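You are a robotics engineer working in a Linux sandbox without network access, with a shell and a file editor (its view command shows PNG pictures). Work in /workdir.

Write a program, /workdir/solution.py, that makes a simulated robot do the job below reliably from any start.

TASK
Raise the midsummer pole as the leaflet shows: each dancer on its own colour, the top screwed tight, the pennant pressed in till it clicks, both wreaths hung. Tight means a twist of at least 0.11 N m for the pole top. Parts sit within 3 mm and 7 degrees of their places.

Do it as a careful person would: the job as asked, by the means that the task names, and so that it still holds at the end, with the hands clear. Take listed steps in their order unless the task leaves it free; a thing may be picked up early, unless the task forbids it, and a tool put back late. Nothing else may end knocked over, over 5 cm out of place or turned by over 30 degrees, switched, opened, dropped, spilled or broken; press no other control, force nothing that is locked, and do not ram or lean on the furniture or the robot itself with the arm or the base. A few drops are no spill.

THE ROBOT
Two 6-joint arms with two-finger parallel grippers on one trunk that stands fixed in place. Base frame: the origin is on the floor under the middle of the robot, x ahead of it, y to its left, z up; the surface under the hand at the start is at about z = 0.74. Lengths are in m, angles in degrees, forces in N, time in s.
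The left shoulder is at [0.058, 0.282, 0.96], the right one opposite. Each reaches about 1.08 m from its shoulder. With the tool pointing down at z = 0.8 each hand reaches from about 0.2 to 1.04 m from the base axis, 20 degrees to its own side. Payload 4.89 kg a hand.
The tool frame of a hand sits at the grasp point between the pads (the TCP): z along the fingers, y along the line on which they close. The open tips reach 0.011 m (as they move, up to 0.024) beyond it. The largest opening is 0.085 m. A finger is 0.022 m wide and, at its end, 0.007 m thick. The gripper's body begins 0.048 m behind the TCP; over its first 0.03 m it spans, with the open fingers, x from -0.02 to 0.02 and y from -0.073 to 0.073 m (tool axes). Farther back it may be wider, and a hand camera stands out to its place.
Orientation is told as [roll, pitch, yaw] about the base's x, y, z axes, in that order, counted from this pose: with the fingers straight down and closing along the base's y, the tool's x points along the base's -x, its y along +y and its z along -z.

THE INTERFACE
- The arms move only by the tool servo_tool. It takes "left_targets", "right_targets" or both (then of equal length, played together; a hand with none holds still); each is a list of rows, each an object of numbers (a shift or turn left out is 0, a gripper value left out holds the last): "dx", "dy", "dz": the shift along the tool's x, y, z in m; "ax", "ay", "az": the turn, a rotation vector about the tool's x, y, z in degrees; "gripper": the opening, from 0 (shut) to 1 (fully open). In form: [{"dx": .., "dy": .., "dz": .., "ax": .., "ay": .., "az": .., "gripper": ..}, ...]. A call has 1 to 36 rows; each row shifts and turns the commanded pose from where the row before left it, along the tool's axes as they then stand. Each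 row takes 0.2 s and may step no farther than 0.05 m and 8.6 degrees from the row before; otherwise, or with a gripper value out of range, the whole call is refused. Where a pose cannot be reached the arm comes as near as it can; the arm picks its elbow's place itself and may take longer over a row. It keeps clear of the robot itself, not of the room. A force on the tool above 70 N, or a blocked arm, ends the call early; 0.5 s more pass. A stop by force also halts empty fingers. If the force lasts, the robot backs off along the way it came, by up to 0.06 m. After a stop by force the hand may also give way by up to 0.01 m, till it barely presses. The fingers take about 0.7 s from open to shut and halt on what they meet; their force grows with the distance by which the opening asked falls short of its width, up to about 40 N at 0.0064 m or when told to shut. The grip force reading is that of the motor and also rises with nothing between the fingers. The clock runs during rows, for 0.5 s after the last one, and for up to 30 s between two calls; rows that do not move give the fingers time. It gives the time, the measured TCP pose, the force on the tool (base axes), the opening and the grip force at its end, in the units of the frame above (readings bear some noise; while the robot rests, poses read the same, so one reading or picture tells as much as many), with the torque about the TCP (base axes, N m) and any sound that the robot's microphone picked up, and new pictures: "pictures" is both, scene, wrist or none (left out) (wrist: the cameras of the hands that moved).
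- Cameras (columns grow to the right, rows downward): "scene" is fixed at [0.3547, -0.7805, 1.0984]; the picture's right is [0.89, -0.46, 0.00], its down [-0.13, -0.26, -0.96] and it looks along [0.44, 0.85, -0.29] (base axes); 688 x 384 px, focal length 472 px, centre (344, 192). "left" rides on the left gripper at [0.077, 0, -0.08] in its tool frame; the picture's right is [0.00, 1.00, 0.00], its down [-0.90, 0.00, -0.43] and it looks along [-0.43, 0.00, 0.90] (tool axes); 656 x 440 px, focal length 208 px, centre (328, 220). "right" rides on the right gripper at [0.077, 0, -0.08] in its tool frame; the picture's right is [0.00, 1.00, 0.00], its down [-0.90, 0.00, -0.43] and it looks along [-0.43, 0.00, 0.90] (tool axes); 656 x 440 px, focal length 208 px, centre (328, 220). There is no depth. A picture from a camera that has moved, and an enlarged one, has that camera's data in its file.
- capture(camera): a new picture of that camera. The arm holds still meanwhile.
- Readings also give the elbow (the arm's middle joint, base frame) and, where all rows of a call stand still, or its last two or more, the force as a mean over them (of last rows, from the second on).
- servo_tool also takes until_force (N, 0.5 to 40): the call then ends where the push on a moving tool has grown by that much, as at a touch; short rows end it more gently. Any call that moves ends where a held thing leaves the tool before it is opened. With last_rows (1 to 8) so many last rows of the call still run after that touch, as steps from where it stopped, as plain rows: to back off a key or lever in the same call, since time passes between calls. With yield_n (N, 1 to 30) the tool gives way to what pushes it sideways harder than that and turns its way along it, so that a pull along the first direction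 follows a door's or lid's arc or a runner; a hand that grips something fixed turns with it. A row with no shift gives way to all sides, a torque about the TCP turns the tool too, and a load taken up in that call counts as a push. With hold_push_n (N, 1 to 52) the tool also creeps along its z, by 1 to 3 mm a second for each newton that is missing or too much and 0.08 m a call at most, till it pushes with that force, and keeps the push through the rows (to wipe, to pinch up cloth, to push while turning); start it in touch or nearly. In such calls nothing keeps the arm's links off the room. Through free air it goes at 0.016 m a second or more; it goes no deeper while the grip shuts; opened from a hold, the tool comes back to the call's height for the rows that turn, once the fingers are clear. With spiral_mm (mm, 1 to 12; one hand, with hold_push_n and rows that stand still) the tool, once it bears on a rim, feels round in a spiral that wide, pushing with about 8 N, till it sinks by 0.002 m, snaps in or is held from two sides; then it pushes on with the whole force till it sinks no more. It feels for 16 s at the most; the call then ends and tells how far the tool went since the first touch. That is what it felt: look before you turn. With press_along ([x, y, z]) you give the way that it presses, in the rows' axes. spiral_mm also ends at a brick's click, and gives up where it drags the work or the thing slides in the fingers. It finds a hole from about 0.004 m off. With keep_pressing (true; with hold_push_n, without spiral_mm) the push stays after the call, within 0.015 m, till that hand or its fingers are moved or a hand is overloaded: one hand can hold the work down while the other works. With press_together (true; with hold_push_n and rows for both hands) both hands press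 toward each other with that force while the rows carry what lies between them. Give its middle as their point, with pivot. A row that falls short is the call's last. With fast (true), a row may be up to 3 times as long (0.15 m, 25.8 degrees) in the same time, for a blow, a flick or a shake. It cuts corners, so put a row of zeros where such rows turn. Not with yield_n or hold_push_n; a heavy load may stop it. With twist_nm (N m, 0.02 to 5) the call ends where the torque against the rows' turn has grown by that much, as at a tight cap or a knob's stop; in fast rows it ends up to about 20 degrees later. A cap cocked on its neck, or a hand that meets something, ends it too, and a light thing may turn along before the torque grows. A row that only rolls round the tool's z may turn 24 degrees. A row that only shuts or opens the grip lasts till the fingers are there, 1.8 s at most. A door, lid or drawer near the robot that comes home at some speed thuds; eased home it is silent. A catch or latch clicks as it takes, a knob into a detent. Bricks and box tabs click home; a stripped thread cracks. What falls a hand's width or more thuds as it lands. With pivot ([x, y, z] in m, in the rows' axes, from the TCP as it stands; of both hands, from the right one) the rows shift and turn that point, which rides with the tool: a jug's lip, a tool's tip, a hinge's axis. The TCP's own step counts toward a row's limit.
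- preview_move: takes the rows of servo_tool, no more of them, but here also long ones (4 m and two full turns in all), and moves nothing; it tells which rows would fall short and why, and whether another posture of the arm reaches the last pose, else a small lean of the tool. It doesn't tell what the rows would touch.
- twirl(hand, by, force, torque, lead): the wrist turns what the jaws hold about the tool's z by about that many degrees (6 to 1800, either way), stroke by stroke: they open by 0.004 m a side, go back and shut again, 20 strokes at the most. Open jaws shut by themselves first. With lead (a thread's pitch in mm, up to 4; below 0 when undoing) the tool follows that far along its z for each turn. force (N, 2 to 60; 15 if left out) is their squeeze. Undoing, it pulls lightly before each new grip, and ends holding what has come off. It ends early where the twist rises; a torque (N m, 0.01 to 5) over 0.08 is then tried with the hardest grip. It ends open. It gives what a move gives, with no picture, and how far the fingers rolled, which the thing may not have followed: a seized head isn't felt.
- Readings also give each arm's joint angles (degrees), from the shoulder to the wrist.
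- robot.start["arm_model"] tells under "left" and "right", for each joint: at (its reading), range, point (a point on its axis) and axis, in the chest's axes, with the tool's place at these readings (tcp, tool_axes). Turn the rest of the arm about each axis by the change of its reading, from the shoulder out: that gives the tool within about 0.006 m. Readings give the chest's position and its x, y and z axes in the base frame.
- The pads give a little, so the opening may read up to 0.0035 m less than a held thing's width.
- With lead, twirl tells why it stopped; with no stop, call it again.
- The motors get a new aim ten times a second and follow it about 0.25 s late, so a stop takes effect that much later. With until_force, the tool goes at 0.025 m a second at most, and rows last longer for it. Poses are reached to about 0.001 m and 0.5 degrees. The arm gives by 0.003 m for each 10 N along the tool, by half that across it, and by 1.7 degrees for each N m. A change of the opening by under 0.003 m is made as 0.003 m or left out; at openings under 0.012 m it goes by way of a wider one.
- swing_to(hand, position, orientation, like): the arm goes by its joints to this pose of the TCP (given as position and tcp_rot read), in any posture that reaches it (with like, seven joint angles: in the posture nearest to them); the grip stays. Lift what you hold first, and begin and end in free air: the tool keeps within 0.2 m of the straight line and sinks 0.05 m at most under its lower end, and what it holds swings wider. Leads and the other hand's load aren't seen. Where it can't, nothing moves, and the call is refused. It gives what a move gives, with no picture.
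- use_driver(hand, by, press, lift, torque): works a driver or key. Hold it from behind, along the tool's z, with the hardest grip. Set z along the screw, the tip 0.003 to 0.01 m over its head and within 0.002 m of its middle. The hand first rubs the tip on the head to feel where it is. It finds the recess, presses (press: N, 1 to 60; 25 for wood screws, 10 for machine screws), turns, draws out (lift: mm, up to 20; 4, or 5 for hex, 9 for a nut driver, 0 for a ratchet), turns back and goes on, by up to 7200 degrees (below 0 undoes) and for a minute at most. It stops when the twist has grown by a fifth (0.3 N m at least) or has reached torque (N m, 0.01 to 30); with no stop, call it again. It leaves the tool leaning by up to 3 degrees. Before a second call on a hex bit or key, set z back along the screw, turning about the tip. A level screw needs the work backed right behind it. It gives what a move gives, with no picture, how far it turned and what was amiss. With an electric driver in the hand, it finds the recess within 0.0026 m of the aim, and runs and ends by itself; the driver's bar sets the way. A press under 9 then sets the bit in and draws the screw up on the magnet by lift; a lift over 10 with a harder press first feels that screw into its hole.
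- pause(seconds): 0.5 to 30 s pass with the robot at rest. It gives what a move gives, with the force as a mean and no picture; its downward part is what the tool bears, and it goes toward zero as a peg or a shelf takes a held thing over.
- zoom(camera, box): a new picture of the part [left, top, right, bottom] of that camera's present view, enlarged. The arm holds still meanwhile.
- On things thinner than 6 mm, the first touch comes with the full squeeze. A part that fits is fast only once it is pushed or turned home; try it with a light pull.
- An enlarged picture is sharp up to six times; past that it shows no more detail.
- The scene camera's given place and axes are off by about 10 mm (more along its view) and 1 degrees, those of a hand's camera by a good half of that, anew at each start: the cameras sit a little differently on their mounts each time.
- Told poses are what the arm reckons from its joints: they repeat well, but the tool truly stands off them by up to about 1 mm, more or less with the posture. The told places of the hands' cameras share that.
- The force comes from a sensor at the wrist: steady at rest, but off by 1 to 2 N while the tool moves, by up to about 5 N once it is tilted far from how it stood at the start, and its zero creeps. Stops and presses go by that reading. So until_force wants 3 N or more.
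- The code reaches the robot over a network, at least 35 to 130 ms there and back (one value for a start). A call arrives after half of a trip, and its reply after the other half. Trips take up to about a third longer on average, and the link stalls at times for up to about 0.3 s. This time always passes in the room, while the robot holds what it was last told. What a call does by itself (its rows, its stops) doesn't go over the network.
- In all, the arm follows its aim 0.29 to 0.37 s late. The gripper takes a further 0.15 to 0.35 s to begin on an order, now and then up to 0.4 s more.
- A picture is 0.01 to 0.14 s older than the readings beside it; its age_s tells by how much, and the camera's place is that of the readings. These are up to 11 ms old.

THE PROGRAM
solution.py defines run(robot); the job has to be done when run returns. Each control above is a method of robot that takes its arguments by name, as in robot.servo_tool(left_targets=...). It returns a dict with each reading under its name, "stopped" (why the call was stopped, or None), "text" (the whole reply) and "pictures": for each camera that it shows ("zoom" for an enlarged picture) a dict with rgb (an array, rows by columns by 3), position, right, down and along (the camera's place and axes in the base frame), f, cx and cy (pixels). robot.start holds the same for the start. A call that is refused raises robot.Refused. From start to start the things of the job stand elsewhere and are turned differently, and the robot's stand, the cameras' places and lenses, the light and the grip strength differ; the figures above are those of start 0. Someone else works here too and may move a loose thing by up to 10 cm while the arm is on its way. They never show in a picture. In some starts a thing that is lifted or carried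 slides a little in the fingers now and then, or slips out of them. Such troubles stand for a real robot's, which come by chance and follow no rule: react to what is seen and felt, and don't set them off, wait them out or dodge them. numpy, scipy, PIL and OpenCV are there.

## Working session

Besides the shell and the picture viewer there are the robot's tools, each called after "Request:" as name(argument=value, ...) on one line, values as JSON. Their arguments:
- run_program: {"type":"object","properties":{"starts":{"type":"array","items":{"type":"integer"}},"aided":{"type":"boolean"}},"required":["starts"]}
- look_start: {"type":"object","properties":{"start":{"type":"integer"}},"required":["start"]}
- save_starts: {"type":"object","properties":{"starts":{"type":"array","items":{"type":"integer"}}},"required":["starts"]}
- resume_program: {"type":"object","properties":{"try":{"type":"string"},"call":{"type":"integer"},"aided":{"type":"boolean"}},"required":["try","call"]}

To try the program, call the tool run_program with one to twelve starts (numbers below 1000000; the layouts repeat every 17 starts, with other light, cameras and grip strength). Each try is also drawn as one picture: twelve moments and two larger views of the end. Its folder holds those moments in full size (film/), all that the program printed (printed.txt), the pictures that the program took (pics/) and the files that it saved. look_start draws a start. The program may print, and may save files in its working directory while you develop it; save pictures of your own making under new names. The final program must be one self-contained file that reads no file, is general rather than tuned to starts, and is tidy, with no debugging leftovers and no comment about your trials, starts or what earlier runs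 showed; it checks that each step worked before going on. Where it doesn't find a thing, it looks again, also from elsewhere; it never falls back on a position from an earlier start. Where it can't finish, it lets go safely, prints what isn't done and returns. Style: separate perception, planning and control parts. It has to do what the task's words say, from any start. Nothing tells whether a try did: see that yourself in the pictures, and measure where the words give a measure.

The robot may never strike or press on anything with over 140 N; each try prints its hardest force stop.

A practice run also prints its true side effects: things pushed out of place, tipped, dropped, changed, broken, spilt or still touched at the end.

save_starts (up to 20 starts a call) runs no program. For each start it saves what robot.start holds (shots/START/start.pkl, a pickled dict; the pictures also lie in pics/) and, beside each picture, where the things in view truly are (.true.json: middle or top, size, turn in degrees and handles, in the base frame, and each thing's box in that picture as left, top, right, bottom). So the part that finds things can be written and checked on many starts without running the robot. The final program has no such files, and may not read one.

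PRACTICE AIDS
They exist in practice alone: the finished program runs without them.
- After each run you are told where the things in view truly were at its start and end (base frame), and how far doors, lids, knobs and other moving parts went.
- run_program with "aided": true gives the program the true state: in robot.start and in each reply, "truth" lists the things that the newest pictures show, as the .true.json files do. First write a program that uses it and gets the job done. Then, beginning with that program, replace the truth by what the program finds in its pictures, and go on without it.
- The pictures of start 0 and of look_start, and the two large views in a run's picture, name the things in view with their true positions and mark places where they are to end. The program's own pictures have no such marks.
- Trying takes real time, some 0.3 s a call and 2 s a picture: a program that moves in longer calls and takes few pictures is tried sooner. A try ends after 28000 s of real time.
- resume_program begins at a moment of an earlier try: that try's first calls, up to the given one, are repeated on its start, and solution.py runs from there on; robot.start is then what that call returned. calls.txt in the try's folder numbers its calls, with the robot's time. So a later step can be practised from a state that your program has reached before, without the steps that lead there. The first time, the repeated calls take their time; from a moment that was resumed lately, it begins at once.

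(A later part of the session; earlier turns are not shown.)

```bash
cd /workdir && cat src/a_geometry.py src/c_parts.py src/c2_table.py
```

```text
"""Raises the midsummer pole: dancers, pole, crossbar, top, pennant, wreaths."""
import functools
import itertools
from collections import namedtuple

import cv2
import numpy as np
from scipy import ndimage
from scipy.optimize import least_squares
from scipy.spatial import cKDTree
from scipy.spatial.transform import Rotation

# =============================================================================
# GEOMETRY: poses are 4 x 4 matrices, lengths in m, angles in degrees
# =============================================================================
MM = 0.001
X, Y, Z = np.eye(3)
DOWN = np.diag([-1.0, 1.0, -1.0])       # tool axes at roll = pitch = yaw = 0


def norm(v):
    return float(np.linalg.norm(v))


def unit(v):
    return np.asarray(v, float) / max(norm(v), 1e-12)


def wrap(angle, period=360.0):
    return (angle + period / 2) % period - period / 2


def heading(v):
    return float(np.degrees(np.arctan2(v[1], v[0])))


def level(angle):
    """The level unit vector with that heading."""
    return np.array([np.cos(np.radians(angle)), np.sin(np.radians(angle)), 0.0])


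def angle_between(a, b):
    return float(np.degrees(np.arccos(np.clip(unit(a) @ unit(b), -1, 1))))


def turn(axis, angle=1.0):
    """Rotation matrix of the rotation vector axis * angle."""
    return cv2.Rodrigues(np.asarray(axis, float) * np.radians(angle))[0]


def turn_vector(rot):
    return np.degrees(Rotation.from_matrix(rot).as_rotvec())


def turn_onto(a, b):
    """The least rotation that takes direction a to direction b."""
    return turn(unit(np.cross(a, b)), angle_between(a, b))


def pose(place=(0, 0, 0), rot=None):
    out = np.eye(4)
    out[:3, 3] = place
    if rot is not None:
        out[:3, :3] = rot
    return out


def inverse(frame):
    return pose(-frame[:3, :3].T @ frame[:3, 3], frame[:3, :3].T)


def apply(frame, points):
    return np.asarray(points, float) @ frame[:3, :3].T + frame[:3, 3]


def shifted(frame, shift):
    """The pose moved by a shift given in base axes."""
    return pose(frame[:3, 3] + shift, frame[:3, :3])


def backed(tool, distance):
    """The pose moved back along its own z."""
    return shifted(tool, -distance * tool[:3, 2])


def turned(frame, rot, centre):
    """The pose turned about a point; rot and centre are in base axes."""
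    return pose(centre + rot @ (frame[:3, 3] - centre), rot @ frame[:3, :3])


def gap(a, b):
    """Distance and angle between two poses."""
    return norm(a[:3, 3] - b[:3, 3]), norm(turn_vector(a[:3, :3].T @ b[:3, :3]))


def between(a, b, share):
    """The pose that lies that share of the straight way from a to b."""
    rot = a[:3, :3] @ turn(turn_vector(a[:3, :3].T @ b[:3, :3]), share)
    return pose(a[:3, 3] + share * (b[:3, 3] - a[:3, 3]), rot)


def axes_from(z, y):
    """Right-handed axes with this z, and a y as near to the given one as may be."""
    z = unit(z)
    x = unit(np.cross(y, z))
    return np.column_stack([x, np.cross(z, x), z])


def tool_axes(yaw, lean=0.0):
    """Tool pointing down, leaning away from its camera's side by lean."""
    return turn(Z, yaw) @ turn(Y, -lean) @ DOWN


COLOURS = ("purple", "red", "blue", "yellow", "white")      # in their order round the foot
PEG_RING, PEG_ANGLES, FOOT_TOP, PEG_TOP = 0.053, (18, 90, 162, 234, 306), 0.022, 0.032
TENON, SHOULDER, STUD_TOP = 0.0175, 0.1675, 0.1915          # heights on the pole
BAR_THICK, PIN_START, PIN_END = 0.012, 0.065, 0.0847
HOOK = 0.0723                                               # from the crossbar's middle to a hung eyelet's
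TOP_HEIGHT, SOCKET, PENNANT_HEIGHT = 0.0546, 0.015, 0.063
THREAD_START = 0.0037                                       # how far the top stands over its seat before it is turned
EYE = 0.0353                                                # from a wreath's middle to its eyelet's
EYES_APART = 42.5                                           # the angle between a dancer's eyes


def foot_model():
    pieces = [lathe([(0, 0), (75, 0), (75, 19.8), (72.8, 22), (0, 22)], "green", 48),
              block([(8.1, 5.1, 22.05), (0, 0, 22.05)], "dark")]
    for colour, angle in zip(COLOURS, PEG_ANGLES):
        place = PEG_RING / MM * level(angle)
        pieces.append(placed(lathe([(15.05, 22.1), (0, 22.1)], colour, 32), place))
        pieces.append(placed(lathe([(4.2, 22), (4.2, 31), (3, 32.2), (0, 32.2)], "hidden", 8), place))
    return Model(*pieces)


def dancer_model(colour):
    profile = [(0, 0), (11.4, 0), (11.38, 17.2), (11.15, 20), (9.7, 29.9), (5.6, 34.8), (8.4, 38.3), (8.88, 46),
               (4, 52.1), (0, 52.1)]
    return Model(lathe(profile, [colour, colour, "dark", colour, colour] + ["skin"] * 4),
                 placed(torus(7.9, 1.32, "leaf", 16, 6), (0, 0, 48.6)))


def pole_model():
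    return Model(block([(0, 0, 0), (7, 4, 0), (7.8, 4.8, 1), (7.8, 4.8, 17.5)], "wood"),
                 lathe([(0, 17.5), (10.5, 17.5), (9.5, 167.5), (0, 167.5)], "wood"),
                 box(6.4, 3.8, 167.5, 177.5, "wood"),
                 lathe([(2.95, 177.5), (2.95, 190.2), (1.9, 191.6), (0, 191.6)], "brass", 12),
                 *garland((9.9, 20.7), (9.55, 163.1), 2.05, 4))


def crossbar_model():
    pin = lathe([(2.85, 65), (2.85, 78), (4, 82.4), (2.5, 84.7), (0, 84.7)], "brass", 12)
    wood = block([(0, 0, 0), (6.85, 4.3, 0), (63.9, 9, 0), (64.9, 10, 1), (64.9, 10, 11), (63.9, 9, 12),
                  (6.85, 4.3, 12), (0, 0, 12)], ["dark"] + ["green"] * 5 + ["dark"])
    return Model(wood, placed(pin, (0, 0, 6), turn(Y, 90)), placed(pin, (0, 0, 6), turn(Y, -90)))


def top_model():
    profile = [(0, 0), (3, 0), (13, 0), (13, 19.7), (8.6, 26.1), (8.6, 42.7), (10.4, 44.7), (10.4, 53.1), (8.9, 54.6),
               (0, 54.6)]
    return Model(lathe(profile, ["dark"] + ["wood"] * 4 + ["brass"] * 4),
                 *garland((9.2, 25.7), (9, 40.7), 1.75, 1))


def cloth(corners, paint):
    """A flat piece, 3 mm thick, in the x-z plane."""
    middle = np.mean(corners, axis=0)
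    rings = [[(x, y, z) for x, z in ring] for ring, y in
             (([middle] * 3, 1.5), (corners, 1.5), (corners, -1.5), ([middle] * 3, -1.5))]
    return skin_over(rings, paint)


def pennant_model():
    return Model(lathe([(0, 0), (3.1, 0), (3.1, 55.8), (4.15, 59.6), (2.4, 63), (0, 63)], "white", 12),
                 cloth([(3, 29), (52, 43.3), (3, 43.3)], "yellow"), cloth([(3, 43.3), (52, 43.3), (3, 55.8)], "blue"))


def wreath_model():
    """The ring lies in the x-z plane; the eyelet is up, and its bore runs along x."""
    eyelet = lathe([(6.6, -4), (8.2, -4), (8.2, 4), (6.6, 4), (6.6, -4)], "brass", 20)
    pieces = [placed(torus(23.05, 5, "leaf", 16, 8), rot=turn(X, 90)), placed(eyelet, (0, 0, EYE / MM), turn(Y, 90))]
    for index, side in itertools.product(range(8), (90, -90)):
        flower = lathe([(0, 4.1), (3.7, 5.1), (0, 6.1)], "white" if index % 2 else "yellow", 8)
        pieces.append(placed(flower, turn(Y, 45 * index) @ (23.05 * Z), turn(X, side)))
    return Model(*pieces)


def rack_model():
    return Model(box(64, 22, 0, 24, "brown"))


def stand_model():
    pin = lathe([(3, 50), (3, 65), (4, 68), (0, 70)], "brass", 8)
    return Model(box(30, 22, 0, 10, "brown"), box(8, 8, 10, 107, "brown"), box(50, 8, 107, 119, "brown"),
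                 placed(pin, (0, 0, 113), turn(Y, 90)), placed(pin, (0, 0, 113), turn(Y, -90)))


def feeder_model():
    return Model(box(60, 54, 0, 74, "slate"), placed(box(38, 57, 74.5, 75.5, "white"), (0, -28, 0)))


def leaflet_model():
    """The leaning sheet with its large green figures; y points away from the reader."""
    pieces = [placed(box(210, 150, -2, 0, "white"), (0, 150, 0))]
    for x, y, wide, high in ((139, 68, 40, 40), (-160, 194, 36, 21), (20, 33, 30, 16)):
        points, faces, paints = lathe([(1, 0.2), (0, 0.2)], "green")
        pieces.append((points * (wide, high, 1) + (x, y, 0), faces, paints))
    return Model(*[placed(piece, rot=turn(X, 63)) for piece in pieces])


def tip_reach(width):
    """How far the finger tips stand out beyond the TCP at that opening."""
    return np.sqrt(0.057 ** 2 - (width / 2 - 0.005) ** 2) - 0.0325


def fingers_model(width):
    """What the hand puts in its own camera's way (tool frame)."""
    half, tip = width / 2 / MM, tip_reach(width) / MM
    pieces = [box(20, 45, -110, -47, "hidden")]
    for side in (1, -1):
        pieces.append(placed(box(11, 6.5, tip - 37, tip, "hidden"), (0, side * (half + 6.5), 0)))
        pieces.append(placed(box(16, 17, -90, tip - 35, "hidden"), (0, side * (half + 17), 0)))
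    return Model(*pieces)



# =============================================================================
# THE PARTS: how each lies about, how it may be held, and where it belongs
# =============================================================================
Grip = namedtuple("Grip", "tool width cost point")      # tool pose and point of touch, both in the part's frame
TIP_GAP = 0.0015                                        # between a finger's corner and what lies under it
CAMERA = pose((0.0765, 0, -0.08), axes_from((-0.4292, 0, 0.9032), (-0.9032, 0, -0.4292)))   # as built, tool frame


def grips_at(point, closing, approach, width, depth, cost, aside=0.0):
    """The two grips, camera to either side, whose tips reach depth beyond the point."""
    place = point + approach * (depth - tip_reach(width)) + aside * np.cross(closing, approach)
    return [Grip(pose(place, axes_from(approach, way * closing)), width, cost, point) for way in (1, -1)]


def flat_grips(point, closing, down, width, floor, tilts, cost=0.0):
    """Grips, tilted about the closing line, on a part whose point lies only floor above the ground."""
    grips = []
    for tilt in tilts:
        aside, slant = np.clip(0.0003 * tilt, -0.007, 0.007), np.radians(abs(tilt))
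        depth = (floor - TIP_GAP - (0.011 - abs(aside)) * np.sin(slant)) / np.cos(slant)
        grips += grips_at(point, closing, turn(closing, tilt) @ down, width, depth, cost + abs(tilt) / 10, aside)
    return grips


def round_grips(width, ways, count=12, first=0.0):
    """Grips from all round on a turned part; ways lists (tilt from its axis, height, depth, cost).

    Those cost more in which the camera would see the part end-on."""
    grips = []
    for (tilt, height, depth, cost), index in itertools.product(ways, range(count)):
        closing = level(first + 360 * index / count)
        both = grips_at(height * Z, closing, turn(closing, tilt) @ -Z, width, depth, cost)
        grips += [grip._replace(cost=cost + 2.5 * (abs(unit(grip.tool[:3, :3] @ CAMERA[:3, 3])[2]) > 0.9))
                  for grip in (both if tilt else both[:1])]
    return grips


def end_grips(length):
    """Grips by both ends on a turned part that lies on its side."""
    return flat_grips(length / 2 * Z, Z, turn(Y, -3) @ X, length, 0.0105, (0, 15, -15, 30, -30, 45, -45), 2)


def resting(model, rot=np.eye(3), lift=0.0):
    """The model, so turned, with its middle over the origin and its lowest point at lift."""
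    middle = rot @ model.centre
    return pose((-middle[0], -middle[1], lift - (model.points @ rot[2]).min()), rot)


def spins(count):
    return [pose(rot=turn(Z, 360 * index / count)) for index in range(count)]


class Part:
    """What is known of a thing beforehand."""

    def __init__(self, model, key):
        self.model = model
        self.key = key                  # the paint by which it is sought
        self.laid = [resting(model)]    # how it is laid out for the job
        self.fallen = []                # how else it may come to lie
        self.grips = []                 # by which it can be fitted
        self.spare_grips = []           # by which it can only be moved about
        self.twins = spins(1)           # the turns that leave it the same
        self.looks = spins(1)           # those of them that change its pattern
        self.parent, self.seat = None, None
        self.entry = 0.0                # the length of the straight move into its seat
        self.stiff = 0.0                # how much of that, at the end, takes force

    @property
    def round(self):
        return len(self.twins) > 4

    def lying(self, slope, angles=(0,), lift=0.0):
        return [resting(self.model, turn(Y, slope) @ turn(Z, angle), lift) for angle in angles]

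    def squared(self, frame):
        """A round part's pose, spun so that its y is level; it is that to which its grips refer."""
        if not self.round:
            return frame
        return pose(frame[:3, 3], axes_from(frame[:3, 2], Y if abs(frame[2, 2]) > 0.9 else np.cross(Z, frame[:3, 2])))

    def nearest(self, frame, goal):
        """Of the poses that are the same as goal for this part, the one that is turned least from frame."""
        if self.round:
            return pose(goal[:3, 3], turn_onto(frame[:3, 2], goal[:3, 2]) @ frame[:3, :3])
        return min((goal @ twin for twin in self.twins), key=lambda same: gap(frame, same)[1])


def foot_part():
    part = Part(foot_model(), "purple")
    pegs = [PEG_RING * level(angle) + (FOOT_TOP + 0.006) * Z for angle in PEG_ANGLES]
    for a, b in zip(pegs, pegs[1:] + pegs[:1]):
        part.grips += flat_grips((a + b) / 2, unit(b - a), -Z, 0.0701, 0.006, (0, 10, -10, 20, -20))
    return part


def dancer_part(colour, angle):
    part = Part(dancer_model(colour), "skin" if colour == "white" else colour)
    part.fallen, part.twins = part.lying(92), spins(12)
    part.grips = round_grips(0.0228, ((0, 0.017, 0.0094, 0), (15, 0.017, 0.008, 0.7), (30, 0.017, 0.007, 1.5),
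                                      (45, 0.013, 0.003, 3)))
    part.spare_grips = end_grips(0.052) + round_grips(0.0228, ((70, 0.016, 0.005, 2), (90, 0.016, 0.009, 1)))
    part.spare_grips += round_grips(0.0228, ((38, 0.02, 0.008, 3), (46, 0.022, 0.008, 3.5), (55, 0.022, 0.008, 4)), 24)
    part.spare_grips += round_grips(0.0178, [(tilt, 0.043, 0.004, 4.5) for tilt in (36, 42, 48, 55, 62)], 24)
    part.parent, part.seat, part.entry = "foot", pose(PEG_RING * level(angle) + FOOT_TOP * Z), PEG_TOP - FOOT_TOP
    return part


def pole_part():
    part = Part(pole_model(), "brass")
    part.laid, part.twins = [resting(part.model, lift=0.0065)], spins(2)
    part.fallen = part.lying(90.4, (0, 45, 90, 135), -0.001)
    part.grips = round_grips(0.0204, ((0, 0.143, 0.0174, 0), (20, 0.143, 0.012, 1.5), (45, 0.135, 0.0015, 4),
                                      (70, 0.135, 0.005, 4)), 16, 11.25)
    part.grips += round_grips(0.0204, ((90, 0.135, 0.005, 4),), 32)
    part.spare_grips = round_grips(0.0204, ((90, 0.09, 0.005, 1), (70, 0.09, 0.003, 3), (110, 0.09, 0.003, 3)), 32)
    part.parent, part.seat, part.entry = "foot", pose((FOOT_TOP - TENON) * Z), TENON
    return part


def crossbar_part():
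    part = Part(crossbar_model(), "brass")
    part.twins, tilts = spins(2), (0, 15, -15, 30, -30)
    part.grips = flat_grips(0.006 * Z, Y, -Z, 0.0199, 0.0055, tilts)
    for along in (0.03, -0.03, 0.05, -0.05):
        part.spare_grips += flat_grips(0.006 * Z + along * X, Y, -Z, 0.0199, 0.0055, tilts, 40 * abs(along))
    part.parent, part.seat, part.entry = "pole", pose(SHOULDER * Z), STUD_TOP - SHOULDER
    return part


def top_part():
    part = Part(top_model(), "brass")
    part.laid, part.fallen = part.lying(94, (0, 60, 120)), [resting(part.model)]
    part.twins, part.looks = spins(12), spins(6)[:3]
    part.grips = round_grips(0.0259, ((0, 0.012, 0.0074, 0), (20, 0.012, 0.006, 1), (48, 0.012, 0.0035, 2),
                                      (66, 0.013, 0.006, 2), (86, 0.014, 0.009, 2)))
    part.spare_grips = end_grips(TOP_HEIGHT) + round_grips(0.0259, ((106, 0.013, 0.006, 2), (126, 0.012, 0.004, 3)))
    height = SHOULDER + BAR_THICK + THREAD_START
    part.parent, part.seat, part.entry = "pole", pose(height * Z), STUD_TOP - height
    return part


def pennant_part():
    part = Part(pennant_model(), "blue")
    part.laid, part.fallen = [resting(part.model, turn(Y, 2.1), 0.0059)], part.lying(89, (90, 270))
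    part.grips = flat_grips(0.04 * Z, Y, -Z, 0.006, 0.0185, (0, 15, -15))
    for down in (Y, -Y):
        part.grips += flat_grips(0.0175 * Z, X, down, 0.006, 0.0034, (0,), 3)
    part.parent, part.seat, part.entry = "top", pose((TOP_HEIGHT - SOCKET) * Z), SOCKET
    part.stiff = 0.006
    return part


def wreath_part():
    part = Part(wreath_model(), "yellow")
    part.laid, part.twins = [resting(part.model, turn(X, 86), -0.0015)], spins(2)
    for bore in (X, -X):
        down, middle = turn(bore, -4) @ np.cross(Z, bore), np.zeros(3)
        part.grips += flat_grips(middle, bore, down, 0.056, 0.006, (0, -10, -20))
        for angle in (0, 22.5, -22.5, 45, -45):
            part.spare_grips += flat_grips(middle, turn(down, angle) @ bore, down, 0.056, 0.006,
                                           (0, 10, -10, 20, -20, 30, -30, 40, -40), abs(angle) / 45)
        for angle in range(45, 316, 45):
            out = turn(down, angle) @ np.cross(bore, down)
            part.spare_grips += flat_grips(0.0212 * out, out, down, 0.0135, 0.006, (0,), 3)
    part.parent, part.seat = "crossbar", pose((HOOK, 0, BAR_THICK / 2 - 0.0007 - EYE))
    part.entry = PIN_END - HOOK + 0.004
    return part


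FIXTURES = {"leaflet": Part(leaflet_model(), "green"), "rack": Part(rack_model(), "brown"),
            "stand": Part(stand_model(), "brown"), "feeder": Part(feeder_model(), "slate")}
DANCERS = {colour + " dancer": dancer_part(colour, angle) for colour, angle in zip(COLOURS, PEG_ANGLES)}
WREATHS = dict.fromkeys(("left wreath", "right wreath"), wreath_part())
PARTS = {**FIXTURES, "foot": foot_part(), **DANCERS, "pole": pole_part(), "crossbar": crossbar_part(),
         "top": top_part(), "pennant": pennant_part(), **WREATHS}
ORDER = [name for name, part in PARTS.items() if part.parent]
POLE_HOLDS = round_grips(0.0204, ((70, 0.115, 0.0124, 0), (58, 0.112, 0.0124, 1)), 16, 11.25)
SCREW_GRIP = PARTS["top"].grips[0]
TURN_GRIP = round_grips(0.0228, ((0, 0.018, 0.002, 0),))[0]     # on a fitted dancer, high above its neighbours
```

```bash
cd /workdir && cat src/e_plan.py
```

```text
# =============================================================================
# PLANNING: what the arms reach, where they pass freely, how each part is carried
# =============================================================================
SIDES = {"left": 1, "right": -1}
UPPER_ARM, FOREARM, WRIST_ASIDE, WRIST, HAND = 0.425, 0.392, 0.134, 0.1, 0.242
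JOINT_RANGES = np.array([(-110, 110), (-60, 105), (14, 150), (-55, 265), (-62, 62), (-171, 171)])
LINK_RADII = np.array([0.06, 0.067, 0.058, 0.05])        # with a margin
CORNERS = np.array(list(itertools.product((0, 1), repeat=3)))
OPEN = 0.085
ROOMY, TIGHT = 0.009, 0.0008                            # clearance on the way, and at the work itself

Carry = namedtuple("Carry", "cost side grip goal spare")    # spare: how much wider than the part the fingers open


def other_side(side):
    return "left" if side == "right" else "right"


def shoulder(side):
    return np.array([0.06, 0.42 * SIDES[side], 0.96])


def joints_for(side, tool):
    """The joint angles for a tool pose, or None if it is out of easy reach."""
    along = tool[:3, 2]
    wrist = tool[:3, 3] - HAND * along - shoulder(side)
    if norm(wrist[:2]) < 0.2:
        return None
    swing = heading(wrist) + np.degrees(np.arcsin(SIDES[side] * WRIST_ASIDE / norm(wrist[:2])))
    ahead, aside = level(swing), level(swing + 90)
    cock, lean = np.arcsin(np.clip(along @ aside, -1, 1)), np.arctan2(along @ ahead, -along[2])
    out, up = wrist @ ahead - WRIST * np.cos(lean), wrist[2] - WRIST * np.sin(lean)
    bend = np.arccos(np.clip((out ** 2 + up ** 2 - UPPER_ARM ** 2 - FOREARM ** 2) / (2 * UPPER_ARM * FOREARM), -1, 1))
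    lift = np.arctan2(out, up) - np.arctan2(FOREARM * np.sin(bend), UPPER_ARM + FOREARM * np.cos(bend))
    link = np.cos(lean) * ahead + np.sin(lean) * Z
    roll = np.arctan2(link @ tool[:3, 1], -link @ tool[:3, 0])
    joints = np.r_[swing, np.degrees([lift, bend, lift + bend + lean, cock, roll])]
    return joints if ((joints > JOINT_RANGES[:, 0]) & (joints < JOINT_RANGES[:, 1])).all() else None


def arm_at(side, joints):
    """The tool's pose at these joint angles, and the two ends of each link near it."""
    swing, lift, bend, pitch, cock, roll = joints
    plane = turn(Z, swing)
    elbow = shoulder(side) + UPPER_ARM * plane @ turn(Y, lift)[:, 2]
    knuckle = elbow + FOREARM * plane @ turn(Y, lift + bend)[:, 2]
    wrist_axes = plane @ turn(Y, lift + bend - pitch)
    link, inward = wrist_axes[:, 0], -SIDES[side] * plane[:, 1]
    bracket = knuckle + WRIST_ASIDE * inward
    wrist = bracket + WRIST * link
    rot = wrist_axes @ turn(X, cock) @ DOWN @ turn(Z, roll)
    links = [(elbow, knuckle), (knuckle - 0.035 * inward, bracket), (bracket - 0.01 * link, wrist),
             (wrist - 0.015 * rot[:, 2], wrist + 0.09 * rot[:, 2])]
    return pose(wrist + HAND * rot[:, 2], rot), np.array(links)


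def hand_boxes(width):
    """The half of the hand on the tool's +y side, as (low corner, high corner) of boxes."""
    half, tip = width / 2, tip_reach(width)
    return np.array([
        [(-0.011, half, tip - 0.037), (0.011, half + 0.007, tip)],
        [(-0.011, half, tip - 0.037), (0.011, half + 0.0135, tip - 0.005)],
        [(-0.018, half, tip - 0.050), (0.018, half + 0.024, tip - 0.030)],
        [(-0.020, half, -0.062), (0.020, half + 0.034, tip - 0.038)],
        [(-0.021, 0, -0.100), (0.021, 0.076, -0.052)],
        [(-0.040, 0, -0.150), (0.040, 0.042, -0.075)],
        [(0.030, 0, -0.128), (0.101, 0.026, -0.079)],
        [(-0.059, 0, -0.124), (0.0, 0.021, -0.082)]])


def box_points(boxes):
    """The corners of each box of the hand, and of its mirror image."""
    points = (boxes[:, :1] + CORNERS * (boxes[:, 1:] - boxes[:, :1])).reshape(-1, 3)
    return np.vstack([points, points * (1, -1, 1)])


def parked(side):
    return pose((0.55, 0.42 * SIDES[side], 1.12), tool_axes(0, 10))


class Scene:
    """Where the things are believed to be."""

    def __init__(self):
        self.frames = {}
        self.fitted = []            # the parts that sit in their places
        self.finished = set()       # those of them that have had their last touch: turned, tightened or pressed
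        self.failures = []          # the grips that have been tried in vain
        self.stays = {side: parked(side) for side in SIDES}     # where each hand is while the other works
        self.table, self.edge = 0.74, 0.6
        self.rooms = {}

    def forget(self, name):
        """Gives up the place of a thing, and of all that sits on it."""
        self.frames.pop(name, None)
        self.fitted, self.finished = [other for other in self.fitted if other != name], self.finished - {name}
        for other in self.fitted:
            if PARTS[other].parent == name:
                self.forget(other)

    def in_rack(self, name):
        return name in ("pole", "pennant") and self.frames[name][2, 2] > 0.9 and not self.near_seat(name)

    def has_seat(self, name):
        return PARTS[name].parent in ["foot"] + self.fitted

    def near_seat(self, name):
        return self.has_seat(name) and gap(self.frames[name], self.seats(name)[0][0])[0] < 0.025

    def ground_of(self, name):
        """The part on which this one lies, if it is not on the table; else its own name."""
        middle = apply(self.frames[name], PARTS[name].model.centre) - self.frames["foot"][:3, 3]
        return PARTS[name].parent if self.near_seat(name) else "foot" if norm(middle[:2]) < 0.075 else name

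    def others(self, *names):
        return [(PARTS[name].model, frame) for name, frame in self.frames.items() if name not in names]

    def room(self, side, *left_out):
        """The free space for that arm; it is worked out anew only when something has changed."""
        frames = [frame for _, frame in self.others(*left_out)] + [self.stays[other_side(side)]]
        key = side, self.table, np.round(frames, 4).tobytes()
        if key not in self.rooms:
            if len(self.rooms) > 40:
                self.rooms.clear()
            self.rooms[key] = Room(self, side, left_out)
        return self.rooms[key]

    def seats(self, name):
        """The poses in which a part sits in its place, and the direction in which it goes there."""
        part = PARTS[name]
        parent = self.frames[part.parent]
        if name == "pennant":
            parent = pose(parent[:3, 3], axes_from(parent[:3, 2], self.frames["foot"][:3, 1]))
        if name in WREATHS and parent[1, 0] * SIDES[name.split()[0]] < 0:
            parent = parent @ pose(rot=turn(Z, 180))
        return [parent @ part.seat @ twin for twin in part.twins], -parent[:3, 0 if name in WREATHS else 2]

    def copy(self):
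        scene = Scene()
        vars(scene).update(vars(self), frames=dict(self.frames), fitted=list(self.fitted), stays=dict(self.stays))
        return scene

    def before(self, name):
        """The scene as it will be when it is this part's turn."""
        scene = self.copy()
        for earlier in ORDER[:ORDER.index(name)] * (name not in DANCERS):
            if earlier not in scene.fitted:
                scene.frames[earlier] = scene.seats(earlier)[0][0]
                scene.fitted.append(earlier)
        return scene

    def move_foot(self, frame):
        """Puts the foot there, with all that sits on it."""
        change, self.frames["foot"] = frame @ inverse(self.frames["foot"]), frame
        for name in self.fitted:
            self.frames[name] = change @ self.frames[name]


class Room:
    """The free space for one arm, with some things left out of account."""

    def __init__(self, scene, side, left_out):
        self.side, self.table, self.edge = side, scene.table, scene.edge
        clouds = [(apply(frame, model.cloud), model.grain) for model, frame in scene.others(*left_out)]
        tool = scene.stays[other_side(side)]
        clouds.append((apply(tool, box_points(hand_boxes(0.02))), 0.012))
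        joints = joints_for(other_side(side), tool)
        if joints is not None:
            clouds += [(np.linspace(*ends, 8), 0.05) for ends in arm_at(other_side(side), joints)[1]]
        self.tree = cKDTree(np.vstack([points for points, _ in clouds]))
        self.points = np.ascontiguousarray(self.tree.data.T, np.float32)
        self.radii = np.concatenate([np.full(len(points), radius, np.float32) for points, radius in clouds])
        self.costs = {}

    def ball_gap(self, middles, radius):
        distances, nearest = self.tree.query(middles, distance_upper_bound=np.max(radius) + 0.06)
        return (distances - radius - self.radii[nearest % len(self.radii)]).min()

    def gaps(self, joints, width, load=None):
        """How far arm, hand and load (points in the tool's frame) stay from the things, and from the table."""
        tool, links = arm_at(self.side, joints)
        boxes = hand_boxes(width)
        local = np.float32(tool[:3, :3].T) @ (self.points - np.float32(tool[:3, 3:]))
        local[1] = np.abs(local[1])
        near = np.flatnonzero((local[1] < 0.095) & (np.abs(local[0] - 0.02) < 0.1) & (np.abs(local[2] + 0.06) < 0.11))
        local, (low, high) = local[:, None, near], np.float32(boxes.transpose(1, 2, 0)[..., None])
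        outside = np.maximum(np.maximum(low - local, local - high), 0) ** 2
        things = (np.sqrt((outside[0] + outside[1] + outside[2]).min(axis=0)) - self.radii[near]).min(initial=0.02)
        balls = np.vstack([np.linspace(*links[0], 11)[3:10], *np.linspace(links[1:, 0], links[1:, 1], 5)])
        radii = np.r_[np.full(7, LINK_RADII[0]), np.tile(LINK_RADII[1:], 5)]
        things = min(things, self.ball_gap(balls, radii))
        over = np.maximum([self.edge - balls[:, 0], balls[:, 2] - self.table], 0)
        table = min((np.hypot(*over) - radii).min(), apply(tool, box_points(boxes))[:, 2].min() - self.table)
        if load is not None:
            load = apply(tool, load)
            things, table = min(things, self.ball_gap(load, 0.002)), min(table, load[:, 2].min() - self.table)
        return things, table

    def cost(self, tool, width):
        """How unwelcome a pose is for work: inf if it is out of reach or touches something."""
        if tool[2, 2] > 0.2 or tool[2, 3] < self.table:
            return np.inf
        key = (np.round(tool[:3], 4) + 0.0).tobytes(), width
        if key not in self.costs:
            joints = joints_for(self.side, tool)
            things, table = (0, 0) if joints is None else self.gaps(joints, width)
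            self.costs[key] = np.inf
            if min(things, table) > TIGHT:
                slack = np.minimum(joints - JOINT_RANGES[:, 0], JOINT_RANGES[:, 1] - joints)
                self.costs[key] = (4 * max(0, 1 - things / 0.012) ** 2 + 2 * (np.maximum(0, 1 - slack / 18) ** 2).sum()
                                   + abs(joints[5]) / 300)
        return self.costs[key]

    def cost_along(self, tool, shift, width):
        """The worst cost on a straight move from that pose."""
        worst = 0.0
        for share in (0, 1, 0.3, 0.6):
            worst = max(worst, self.cost(shifted(tool, share * shift), width)) if worst < np.inf else worst
        return worst

    def reachable(self, tool):
        """Joint angles for the pose, drawn toward the shoulder as far as need be."""
        inward = unit((shoulder(self.side) - tool[:3, 3]) * (1, 1, 0))
        options = (joints_for(self.side, shifted(tool, pull * inward)) for pull in np.arange(0, 0.3, 0.02))
        return next((joints for joints in options if joints is not None), None)

    def leg(self, start, end, width, load, margin):
        """Closely spaced joint angles that take the TCP about straight from start to end; None if that isn't free."""
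        knots = [start, end]
        for _ in range(2):
            for index in range(len(knots) - 1, 0, -1):
                middle = (knots[index - 1] + knots[index]) / 2
                places = [arm_at(self.side, joints)[0][:3, 3] for joints in knots[index - 1:index + 1]]
                better = joints_for(self.side, pose(np.mean(places, axis=0), arm_at(self.side, middle)[0][:3, :3]))
                knots.insert(index, middle if better is None or np.abs(better - middle).max() > 30 else better)
                if min(self.gaps(knots[index], width, load)) < margin:
                    return None
        moved, turning = gap(arm_at(self.side, start)[0], arm_at(self.side, end)[0])
        count = int(max(moved + 0.002 * turning, 0.002 * abs(end[5] - start[5])) / 0.045) + 1
        way = [a + (b - a) * step / count for a, b in zip(knots, knots[1:]) for step in range(1, count + 1)]
        return way if all(min(self.gaps(joints, width, load)) > margin for joints in way) else None

    def route(self, start, goal, width, load=None, floor=0.08):
        """A low, free way between two poses, as a few legs, each a list of poses; None if there is none."""
        ends = self.reachable(start), joints_for(self.side, goal)
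        if ends[0] is None or ends[1] is None:
            return None
        margins = [min(ROOMY, min(self.gaps(joints, width, load)) - MM) for joints in ends]
        margin = max(min(margins), 0.004)

        @functools.lru_cache(None)
        def way_out(end, height, step):
            tool = (start, goal)[end]
            via = self.reachable(shifted(tool, np.r_[step, max(height - tool[2, 3], 0)]))
            return None if via is None else self.leg(ends[end], via, width, load, margins[end])

        def effort(option):
            nearest = min(start[0, 3] + option[1][0], goal[0, 3] + option[2][0])
            off_table = load is not None and nearest < self.edge + 0.05
            return option[0] + norm(option[1]) + norm(option[2]) + 0.3 * off_table

        def ways_across(first, last):
            """Straight over; or first, while turning, to a corner that lies beside the last pose."""
            yield [self.leg(first, last, width, load, margin)]
            here, there = (arm_at(self.side, joints)[0] for joints in (first, last))
            corner = self.reachable(shifted(there, 0.9 * (here[1, 3] - there[1, 3]) * Y))
            final = None if corner is None else self.leg(corner, last, width, load, margin)
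            yield [final and self.leg(first, corner, width, load, margin), final]

        low, high = sorted(tool[2, 3] + max(0, floor - self.gaps(joints, width, load)[1])
                           for tool, joints in zip((start, goal), ends))
        heights = [low, (low + high) / 2] + [high + rise for rise in (0, 0.02, 0.045, 0.08, 0.12, 0.17, 0.23, 0.3)]
        steps = [(0, 0), (-0.04, 0), (-0.16, 0)] + [tuple(0.07 * level(angle)[:2]) for angle in range(0, 360, 45)]
        for height, first, last in sorted(itertools.product(heights, steps, steps), key=effort):
            out, back = way_out(0, height, first), way_out(1, height, last)
            for across in ways_across(out[-1], back[-1]) if out and back else ():
                if all(across):
                    return [[arm_at(self.side, joints)[0] for joints in leg]
                            for leg in (out, *across, back[-2::-1] + [ends[1]])]
        return None


def stand_off(name, grip):
    """How far the hand must draw back for its fingers to be well clear of the part."""
    behind = tip_reach(grip.width) - apply(inverse(grip.tool), PARTS[name].model.points)[:, 2]
    return float(np.clip(behind.max() + 0.014, 0.05, 0.085))


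def lift_for(name):
    return PARTS[name].entry + 0.016 if name in ("pole", "pennant", "crossbar") else 0.03


def hover_for(name):
    """How far before its seat a part first halts: over the heads of the dancers, if it goes on the foot."""
    part = PARTS[name]
    return 0.086 - part.seat[2, 3] if part.parent == "foot" else part.entry + 0.025


def attempt_of(name, side, grip):
    return name, side, grip.tool.tobytes()


def taking_cost(room, name, frame, grip, lift=0.0):
    """The cost of taking a part by that grip, and the spare opening with which to come."""
    tool = frame @ grip.tool
    cost = room.cost_along(tool, lift * Z, grip.width)
    if cost == np.inf:
        return cost, 0.0
    back = -stand_off(name, grip) * tool[:3, 2]
    return min((max(cost, room.cost_along(tool, back, min(grip.width + spare, OPEN))) + extra, spare)
               for spare, extra in ((0.016, 0), (0.008, 0.7)))


def putting_cost(room, name, goal, way, grip, hover):
    tool = goal @ grip.tool
    cost = room.cost_along(tool, -hover * way, grip.width)
    if cost == np.inf:
        return cost
    return max(cost, room.cost_along(tool, -stand_off(name, grip) * tool[:3, 2], min(grip.width + 0.008, OPEN)))


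def best_carry(scene, name, frame, goals, limit):
    """The best way to take a part from frame, in a single grip, to one of the goals (None: to its seat)."""
    part, seated, best = PARTS[name], goals is None, None
    goals, way = scene.seats(name) if seated else (goals, -Z)
    grips, hover = (part.grips, hover_for(name)) if seated else (part.grips + part.spare_grips, 0.025)
    for side in SIDES:
        taking = scene.room(side, name, scene.ground_of(name))
        putting = scene.room(side, name, part.parent if seated else name)
        across = max(0.0, -2.0 * SIDES[side] * (frame[1, 3] + goals[0][1, 3]))
        for grip in sorted(grips, key=lambda grip: grip.cost):
            if grip.cost + across >= limit:
                break
            cost, spare = taking_cost(taking, name, frame, grip, lift_for(name))
            cost += grip.cost + across + 1.5 * scene.failures.count(attempt_of(name, side, grip))
            for goal in goals:
                if cost < limit:
                    total = cost + putting_cost(putting, name, goal, way, grip, hover) + gap(frame, goal)[1] / 400
                    if total < limit:
                        best, limit = Carry(total, side, grip, goal, spare), total
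    return best


def carry_home(scene, name, frame=None, limit=12.0):
    """The best way to take a part to its place in a single grip, when its turn has come."""
    scene = scene.before(name)
    frame = scene.frames[name] if frame is None else frame
    return best_carry(scene, name, frame, None, limit)


def free_spots(scene, name, site):
    """Places on the table, well clear of all else and of the foot's site, the handiest first."""
    taken = cKDTree(np.vstack([apply(frame, model.cloud)[:, :2] for model, frame in scene.others(name)]))
    spots = np.array(list(itertools.product(scene.edge + np.arange(0.08, 0.27, 0.03), np.arange(-0.3, 0.4, 0.03))))
    free = np.minimum(taken.query(spots)[0], np.linalg.norm(spots - site[:2], axis=1) - 0.11) - PARTS[name].model.radius
    merit = 8 * np.minimum(free, 0.05) - np.abs(spots[:, 0] - site[0]) - 0.7 * np.abs(spots[:, 1] - site[1])
    merit -= 0.3 * np.linalg.norm(spots - scene.frames[name][:2, 3], axis=1)
    kept = []
    for index in np.argsort(-merit):
        if free[index] > 0.015 and all(norm(spots[index] - spot[:2]) > 0.07 for spot in kept):
            kept.append(np.r_[spots[index], scene.table])
    return kept


def carry_aside(scene, name, site=None):
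    """A way to set a part down where it is easily taken on to its place, or, given a site, off the foot's way."""
    part, frame = PARTS[name], scene.frames[name]
    best = None
    if scene.in_rack(name):
        return None
    for rank, spot in enumerate(free_spots(scene, name, scene.frames["foot"][:3, 3] if site is None else site)[:6]):
        choices = [[pose(spot) @ resting(part.model) @ twin for twin in part.twins]] * part.round
        if frame[2, 2] < 0.9 or not part.round:
            choices += [[pose(spot) @ spin @ resting(part.model, frame[:3, :3])] for spin in spins(12)]
        for goals in choices:
            limit = (best.cost if best else 16.0) - 0.5 * rank
            first = best_carry(scene, name, frame, goals, limit)
            then = first and (carry_home(scene, name, first.goal, limit - first.cost) if site is None else first)
            if then:
                best = first._replace(cost=first.cost + then.cost + 0.5 * rank)
    return best


def free_release(scene, side, name, tool, held):
    """A pose at which the held part, as it hangs, is a little over a free spot of the table."""
    then = scene.copy()
    then.frames[name] = tool @ held
    for spot in free_spots(then, name, scene.frames["foot"][:3, 3]):
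        there = pose(spot + 0.02 * Z) @ resting(PARTS[name].model, then.frames[name][:3, :3]) @ inverse(held)
        for rise in (0, 0.02, 0.04):
            if scene.room(side).cost(shifted(there, rise * Z), OPEN / 2) < np.inf:
                return shifted(there, rise * Z)
    return parked(side)


def site_cost(scene, frame):
    """How ill a pose of the foot suits the work: the hands must reach over it, with the crossbar facing them."""
    place = frame[:3, 3]
    near, far = sorted(SIDES, key=lambda side: norm(shoulder(side) - scene.frames["rack"][:3, 3]))
    reach = max(norm((place - shoulder(near))[:2]) - 0.78, norm((place - shoulder(far))[:2]) - 0.83)
    askew = abs(wrap(heading(frame[:3, 0]) - 90, 180))
    if reach > 0.035 or askew > 31 or not 0.105 < place[0] - scene.edge < 0.19:
        return np.inf
    return (max(reach, 0) / 0.03) ** 2 + (askew / 30) ** 2 + (max(0, scene.edge + 0.125 - place[0]) / 0.025) ** 2


def plan_site(scene):
    """Where to slide the foot, and the loose parts that are in the way of that."""
    frame, options = scene.frames["foot"], []
    clouds = {name: apply(there, PARTS[name].model.cloud)[::4, :2] for name, there in scene.frames.items()
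              if name not in ["foot"] + scene.fitted}
    yaws = sorted(heading(frame[:3, 0]) + wrap(yaw - heading(frame[:3, 0]), 180) for yaw in range(60, 121, 10))
    for x, y in itertools.product(scene.edge + np.arange(0.11, 0.19, 0.01), np.arange(-0.2, 0.2, 0.01)):
        sites = [pose((x, y, frame[2, 3]), turn(Z, yaw)) for yaw in yaws]
        cost, site = min(((site_cost(scene, site) + gap(frame, site)[1] / 90, site) for site in sites),
                         key=lambda option: option[0])
        if cost < np.inf:
            way = cKDTree(np.linspace(frame[:2, 3], (x, y), 12))
            blockers = [name for name, cloud in clouds.items() if way.query(cloud)[0].min() < 0.075 + 0.008]
            for name, cloud in clouds.items():
                wanted = 0.09 if name in FIXTURES else 0.03
                cost += 2 * np.clip(1 - (np.linalg.norm(cloud - (x, y), axis=1).min() - 0.075) / wanted, 0, 1) ** 2
            if not set(blockers) & {*FIXTURES, "pole", "pennant"}:
                options.append((cost + 6 * gap(frame, site)[0] + 3 * len(blockers), site, blockers))
    best = np.inf, None, []
    for cost, site, blockers in sorted(options, key=lambda option: option[0])[:60]:
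        if cost < best[0]:
            then = scene.copy()
            then.move_foot(site)
            for name in {"pole", "pennant"} - set(scene.fitted):
                cost += max(0, (carry_home(then, name, limit=7) or [20])[0] - 3.3)
            best = min(best, (cost, site, blockers), key=lambda option: option[0])
    return best[1:]


def best_slide(scene, site):
    """The best hand and grip with which to slide the foot to the site: by two free pegs, or by the pole."""
    frame, options = scene.frames["foot"], []
    name, grips = ("pole", POLE_HOLDS) if "pole" in scene.fitted else ("foot", PARTS["foot"].grips)
    for side in SIDES:
        room = scene.room(side, "foot", name)
        for grip in grips:
            cost, spare = taking_cost(room, name, scene.frames[name], grip)
            tool, joints = inverse(frame) @ scene.frames[name] @ grip.tool, []
            if cost < np.inf:
                way = [between(frame, site, share) @ tool for share in np.linspace(0, 1, 8)]
                cost += max(room.cost(step, min(grip.width + spare, OPEN)) for step in way)
                joints = [joints_for(side, step) for step in way]
            if cost < np.inf and np.abs(np.diff(joints, axis=0)).max() < 90:
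                options.append(Carry(cost + grip.cost, side, grip, site, spare))
    return min(options, key=lambda carry: carry.cost, default=None)


def rolled(side, tool, roll):
    """The pose turned about its own z, so that the last joint stands at that angle; None if it is out of reach."""
    joints = joints_for(side, tool)
    joints = joints_for(side, tool @ pose(rot=turn(Z, 90))) if joints is None else joints
    return None if joints is None else arm_at(side, np.r_[joints[:5], roll])[0]


def best_turning(scene, name, handy):
    """The hand that can turn a fitted dancer farthest, the handy one if it will do, and the range of its roll."""
    back, options = stand_off(name, TURN_GRIP), []
    for side in SIDES:
        room = scene.room(side, name, "foot")
        tools = {roll: rolled(side, scene.frames[name] @ TURN_GRIP.tool, roll) for roll in range(-160, 161, 20)}
        free = {roll: tool is not None and room.cost_along(tool, back * Z, TURN_GRIP.width + 0.008) < np.inf
                for roll, tool in tools.items()}
        runs = [list(run) for is_free, run in itertools.groupby(free, free.get) if is_free]
        options += [(run[-1] - run[0] + 90 * (side == handy), side, run[0], run[-1]) for run in runs if len(run) > 2]
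    return max(options)[1:] if options else None


def best_screwing(scene):
    """The best hold on the pole that leaves the other hand free to turn the top; None if there is none."""
    tool, options = scene.frames["top"] @ SCREW_GRIP.tool, []
    for side in SIDES:
        room = scene.room(other_side(side), "pole")
        holds = [(*taking_cost(room, "pole", scene.frames["pole"], grip), grip) for grip in POLE_HOLDS]
        turning = [rolled(side, tool, roll) for roll in range(-150, 151, 30)]
        for cost, spare, grip in sorted(holds, key=lambda hold: hold[0] + hold[2].cost)[:4]:
            if cost < np.inf and turning[0] is not None:
                then = scene.copy()
                then.stays[other_side(side)] = scene.frames["pole"] @ grip.tool
                free, back = then.room(side, "top", "pole", "crossbar"), stand_off("top", SCREW_GRIP)
                cost += grip.cost + max(free.cost_along(step, back * Z, 0.034) for step in turning)
                options.append(Carry(cost, other_side(side), grip, scene.frames["pole"], spare))
    return min((carry for carry in options if carry.cost < np.inf), key=lambda carry: carry.cost, default=None)


def best_press(scene, place):
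    """The hand, and its pose, with which to press down at that place."""
    options = [(side, pose(place, tool_axes(yaw))) for side in SIDES for yaw in range(-90, 91, 30)]
    return min(options, key=lambda option: scene.room(option[0], "pennant").cost_along(option[1], 0.03 * Z, 0.03))


def outlook(scene, side, x, y, yaw):
    """A free pose, high over that place or near it, from which to look at the table; None if there is none."""
    tools = (pose((x - back, y, z), tool_axes(yaw, 16)) for back in (0, 0.05, 0.1) for z in (1.1, 1.15))
    return next((tool for tool in tools if scene.room(side).cost_along(tool, -0.01 * Z, OPEN) < 2.5), None)


def viewpoint(point, yaw, lean, roll, distance):
    """A tool pose that shows the point clear of the fingers, looking along that yaw and lean, rolled about the ray."""
    ray = turn(Z, yaw) @ turn(Y, -lean) @ -Z
    rot = turn(ray, roll) @ tool_axes(yaw, lean - 13)
    return pose(point - distance * ray - rot @ CAMERA[:3, 3], rot)


def calibration_poses(scene, side, count=7):
    """Free poses that show the foot from directions as different as may be, in the order of the wrist's roll."""
    point, room, options = scene.frames["foot"][:3, 3], scene.room(side), []
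    for yaw, lean, roll in itertools.product((0, 35, -35), (5, 18, 30, 42), range(-135, 136, 45)):
        tools = (viewpoint(point, heading(point - shoulder(side)) + yaw, lean, roll, distance)
                 for distance in np.arange(0.31, 0.5, 0.02))
        options += itertools.islice((tool for tool in tools if room.cost(shifted(tool, -0.01 * Z), OPEN) < 1.2), 1)
    chosen = options[:1]
    while len(chosen) < min(count, len(options)):
        novelty = [min(gap(tool, other)[1] + 2 * angle_between(tool[2, :3], other[2, :3]) for other in chosen)
                   for tool in options]
        chosen.append(options[np.argmax(novelty)])
    return sorted(chosen, key=lambda tool: joints_for(side, tool)[5])
```

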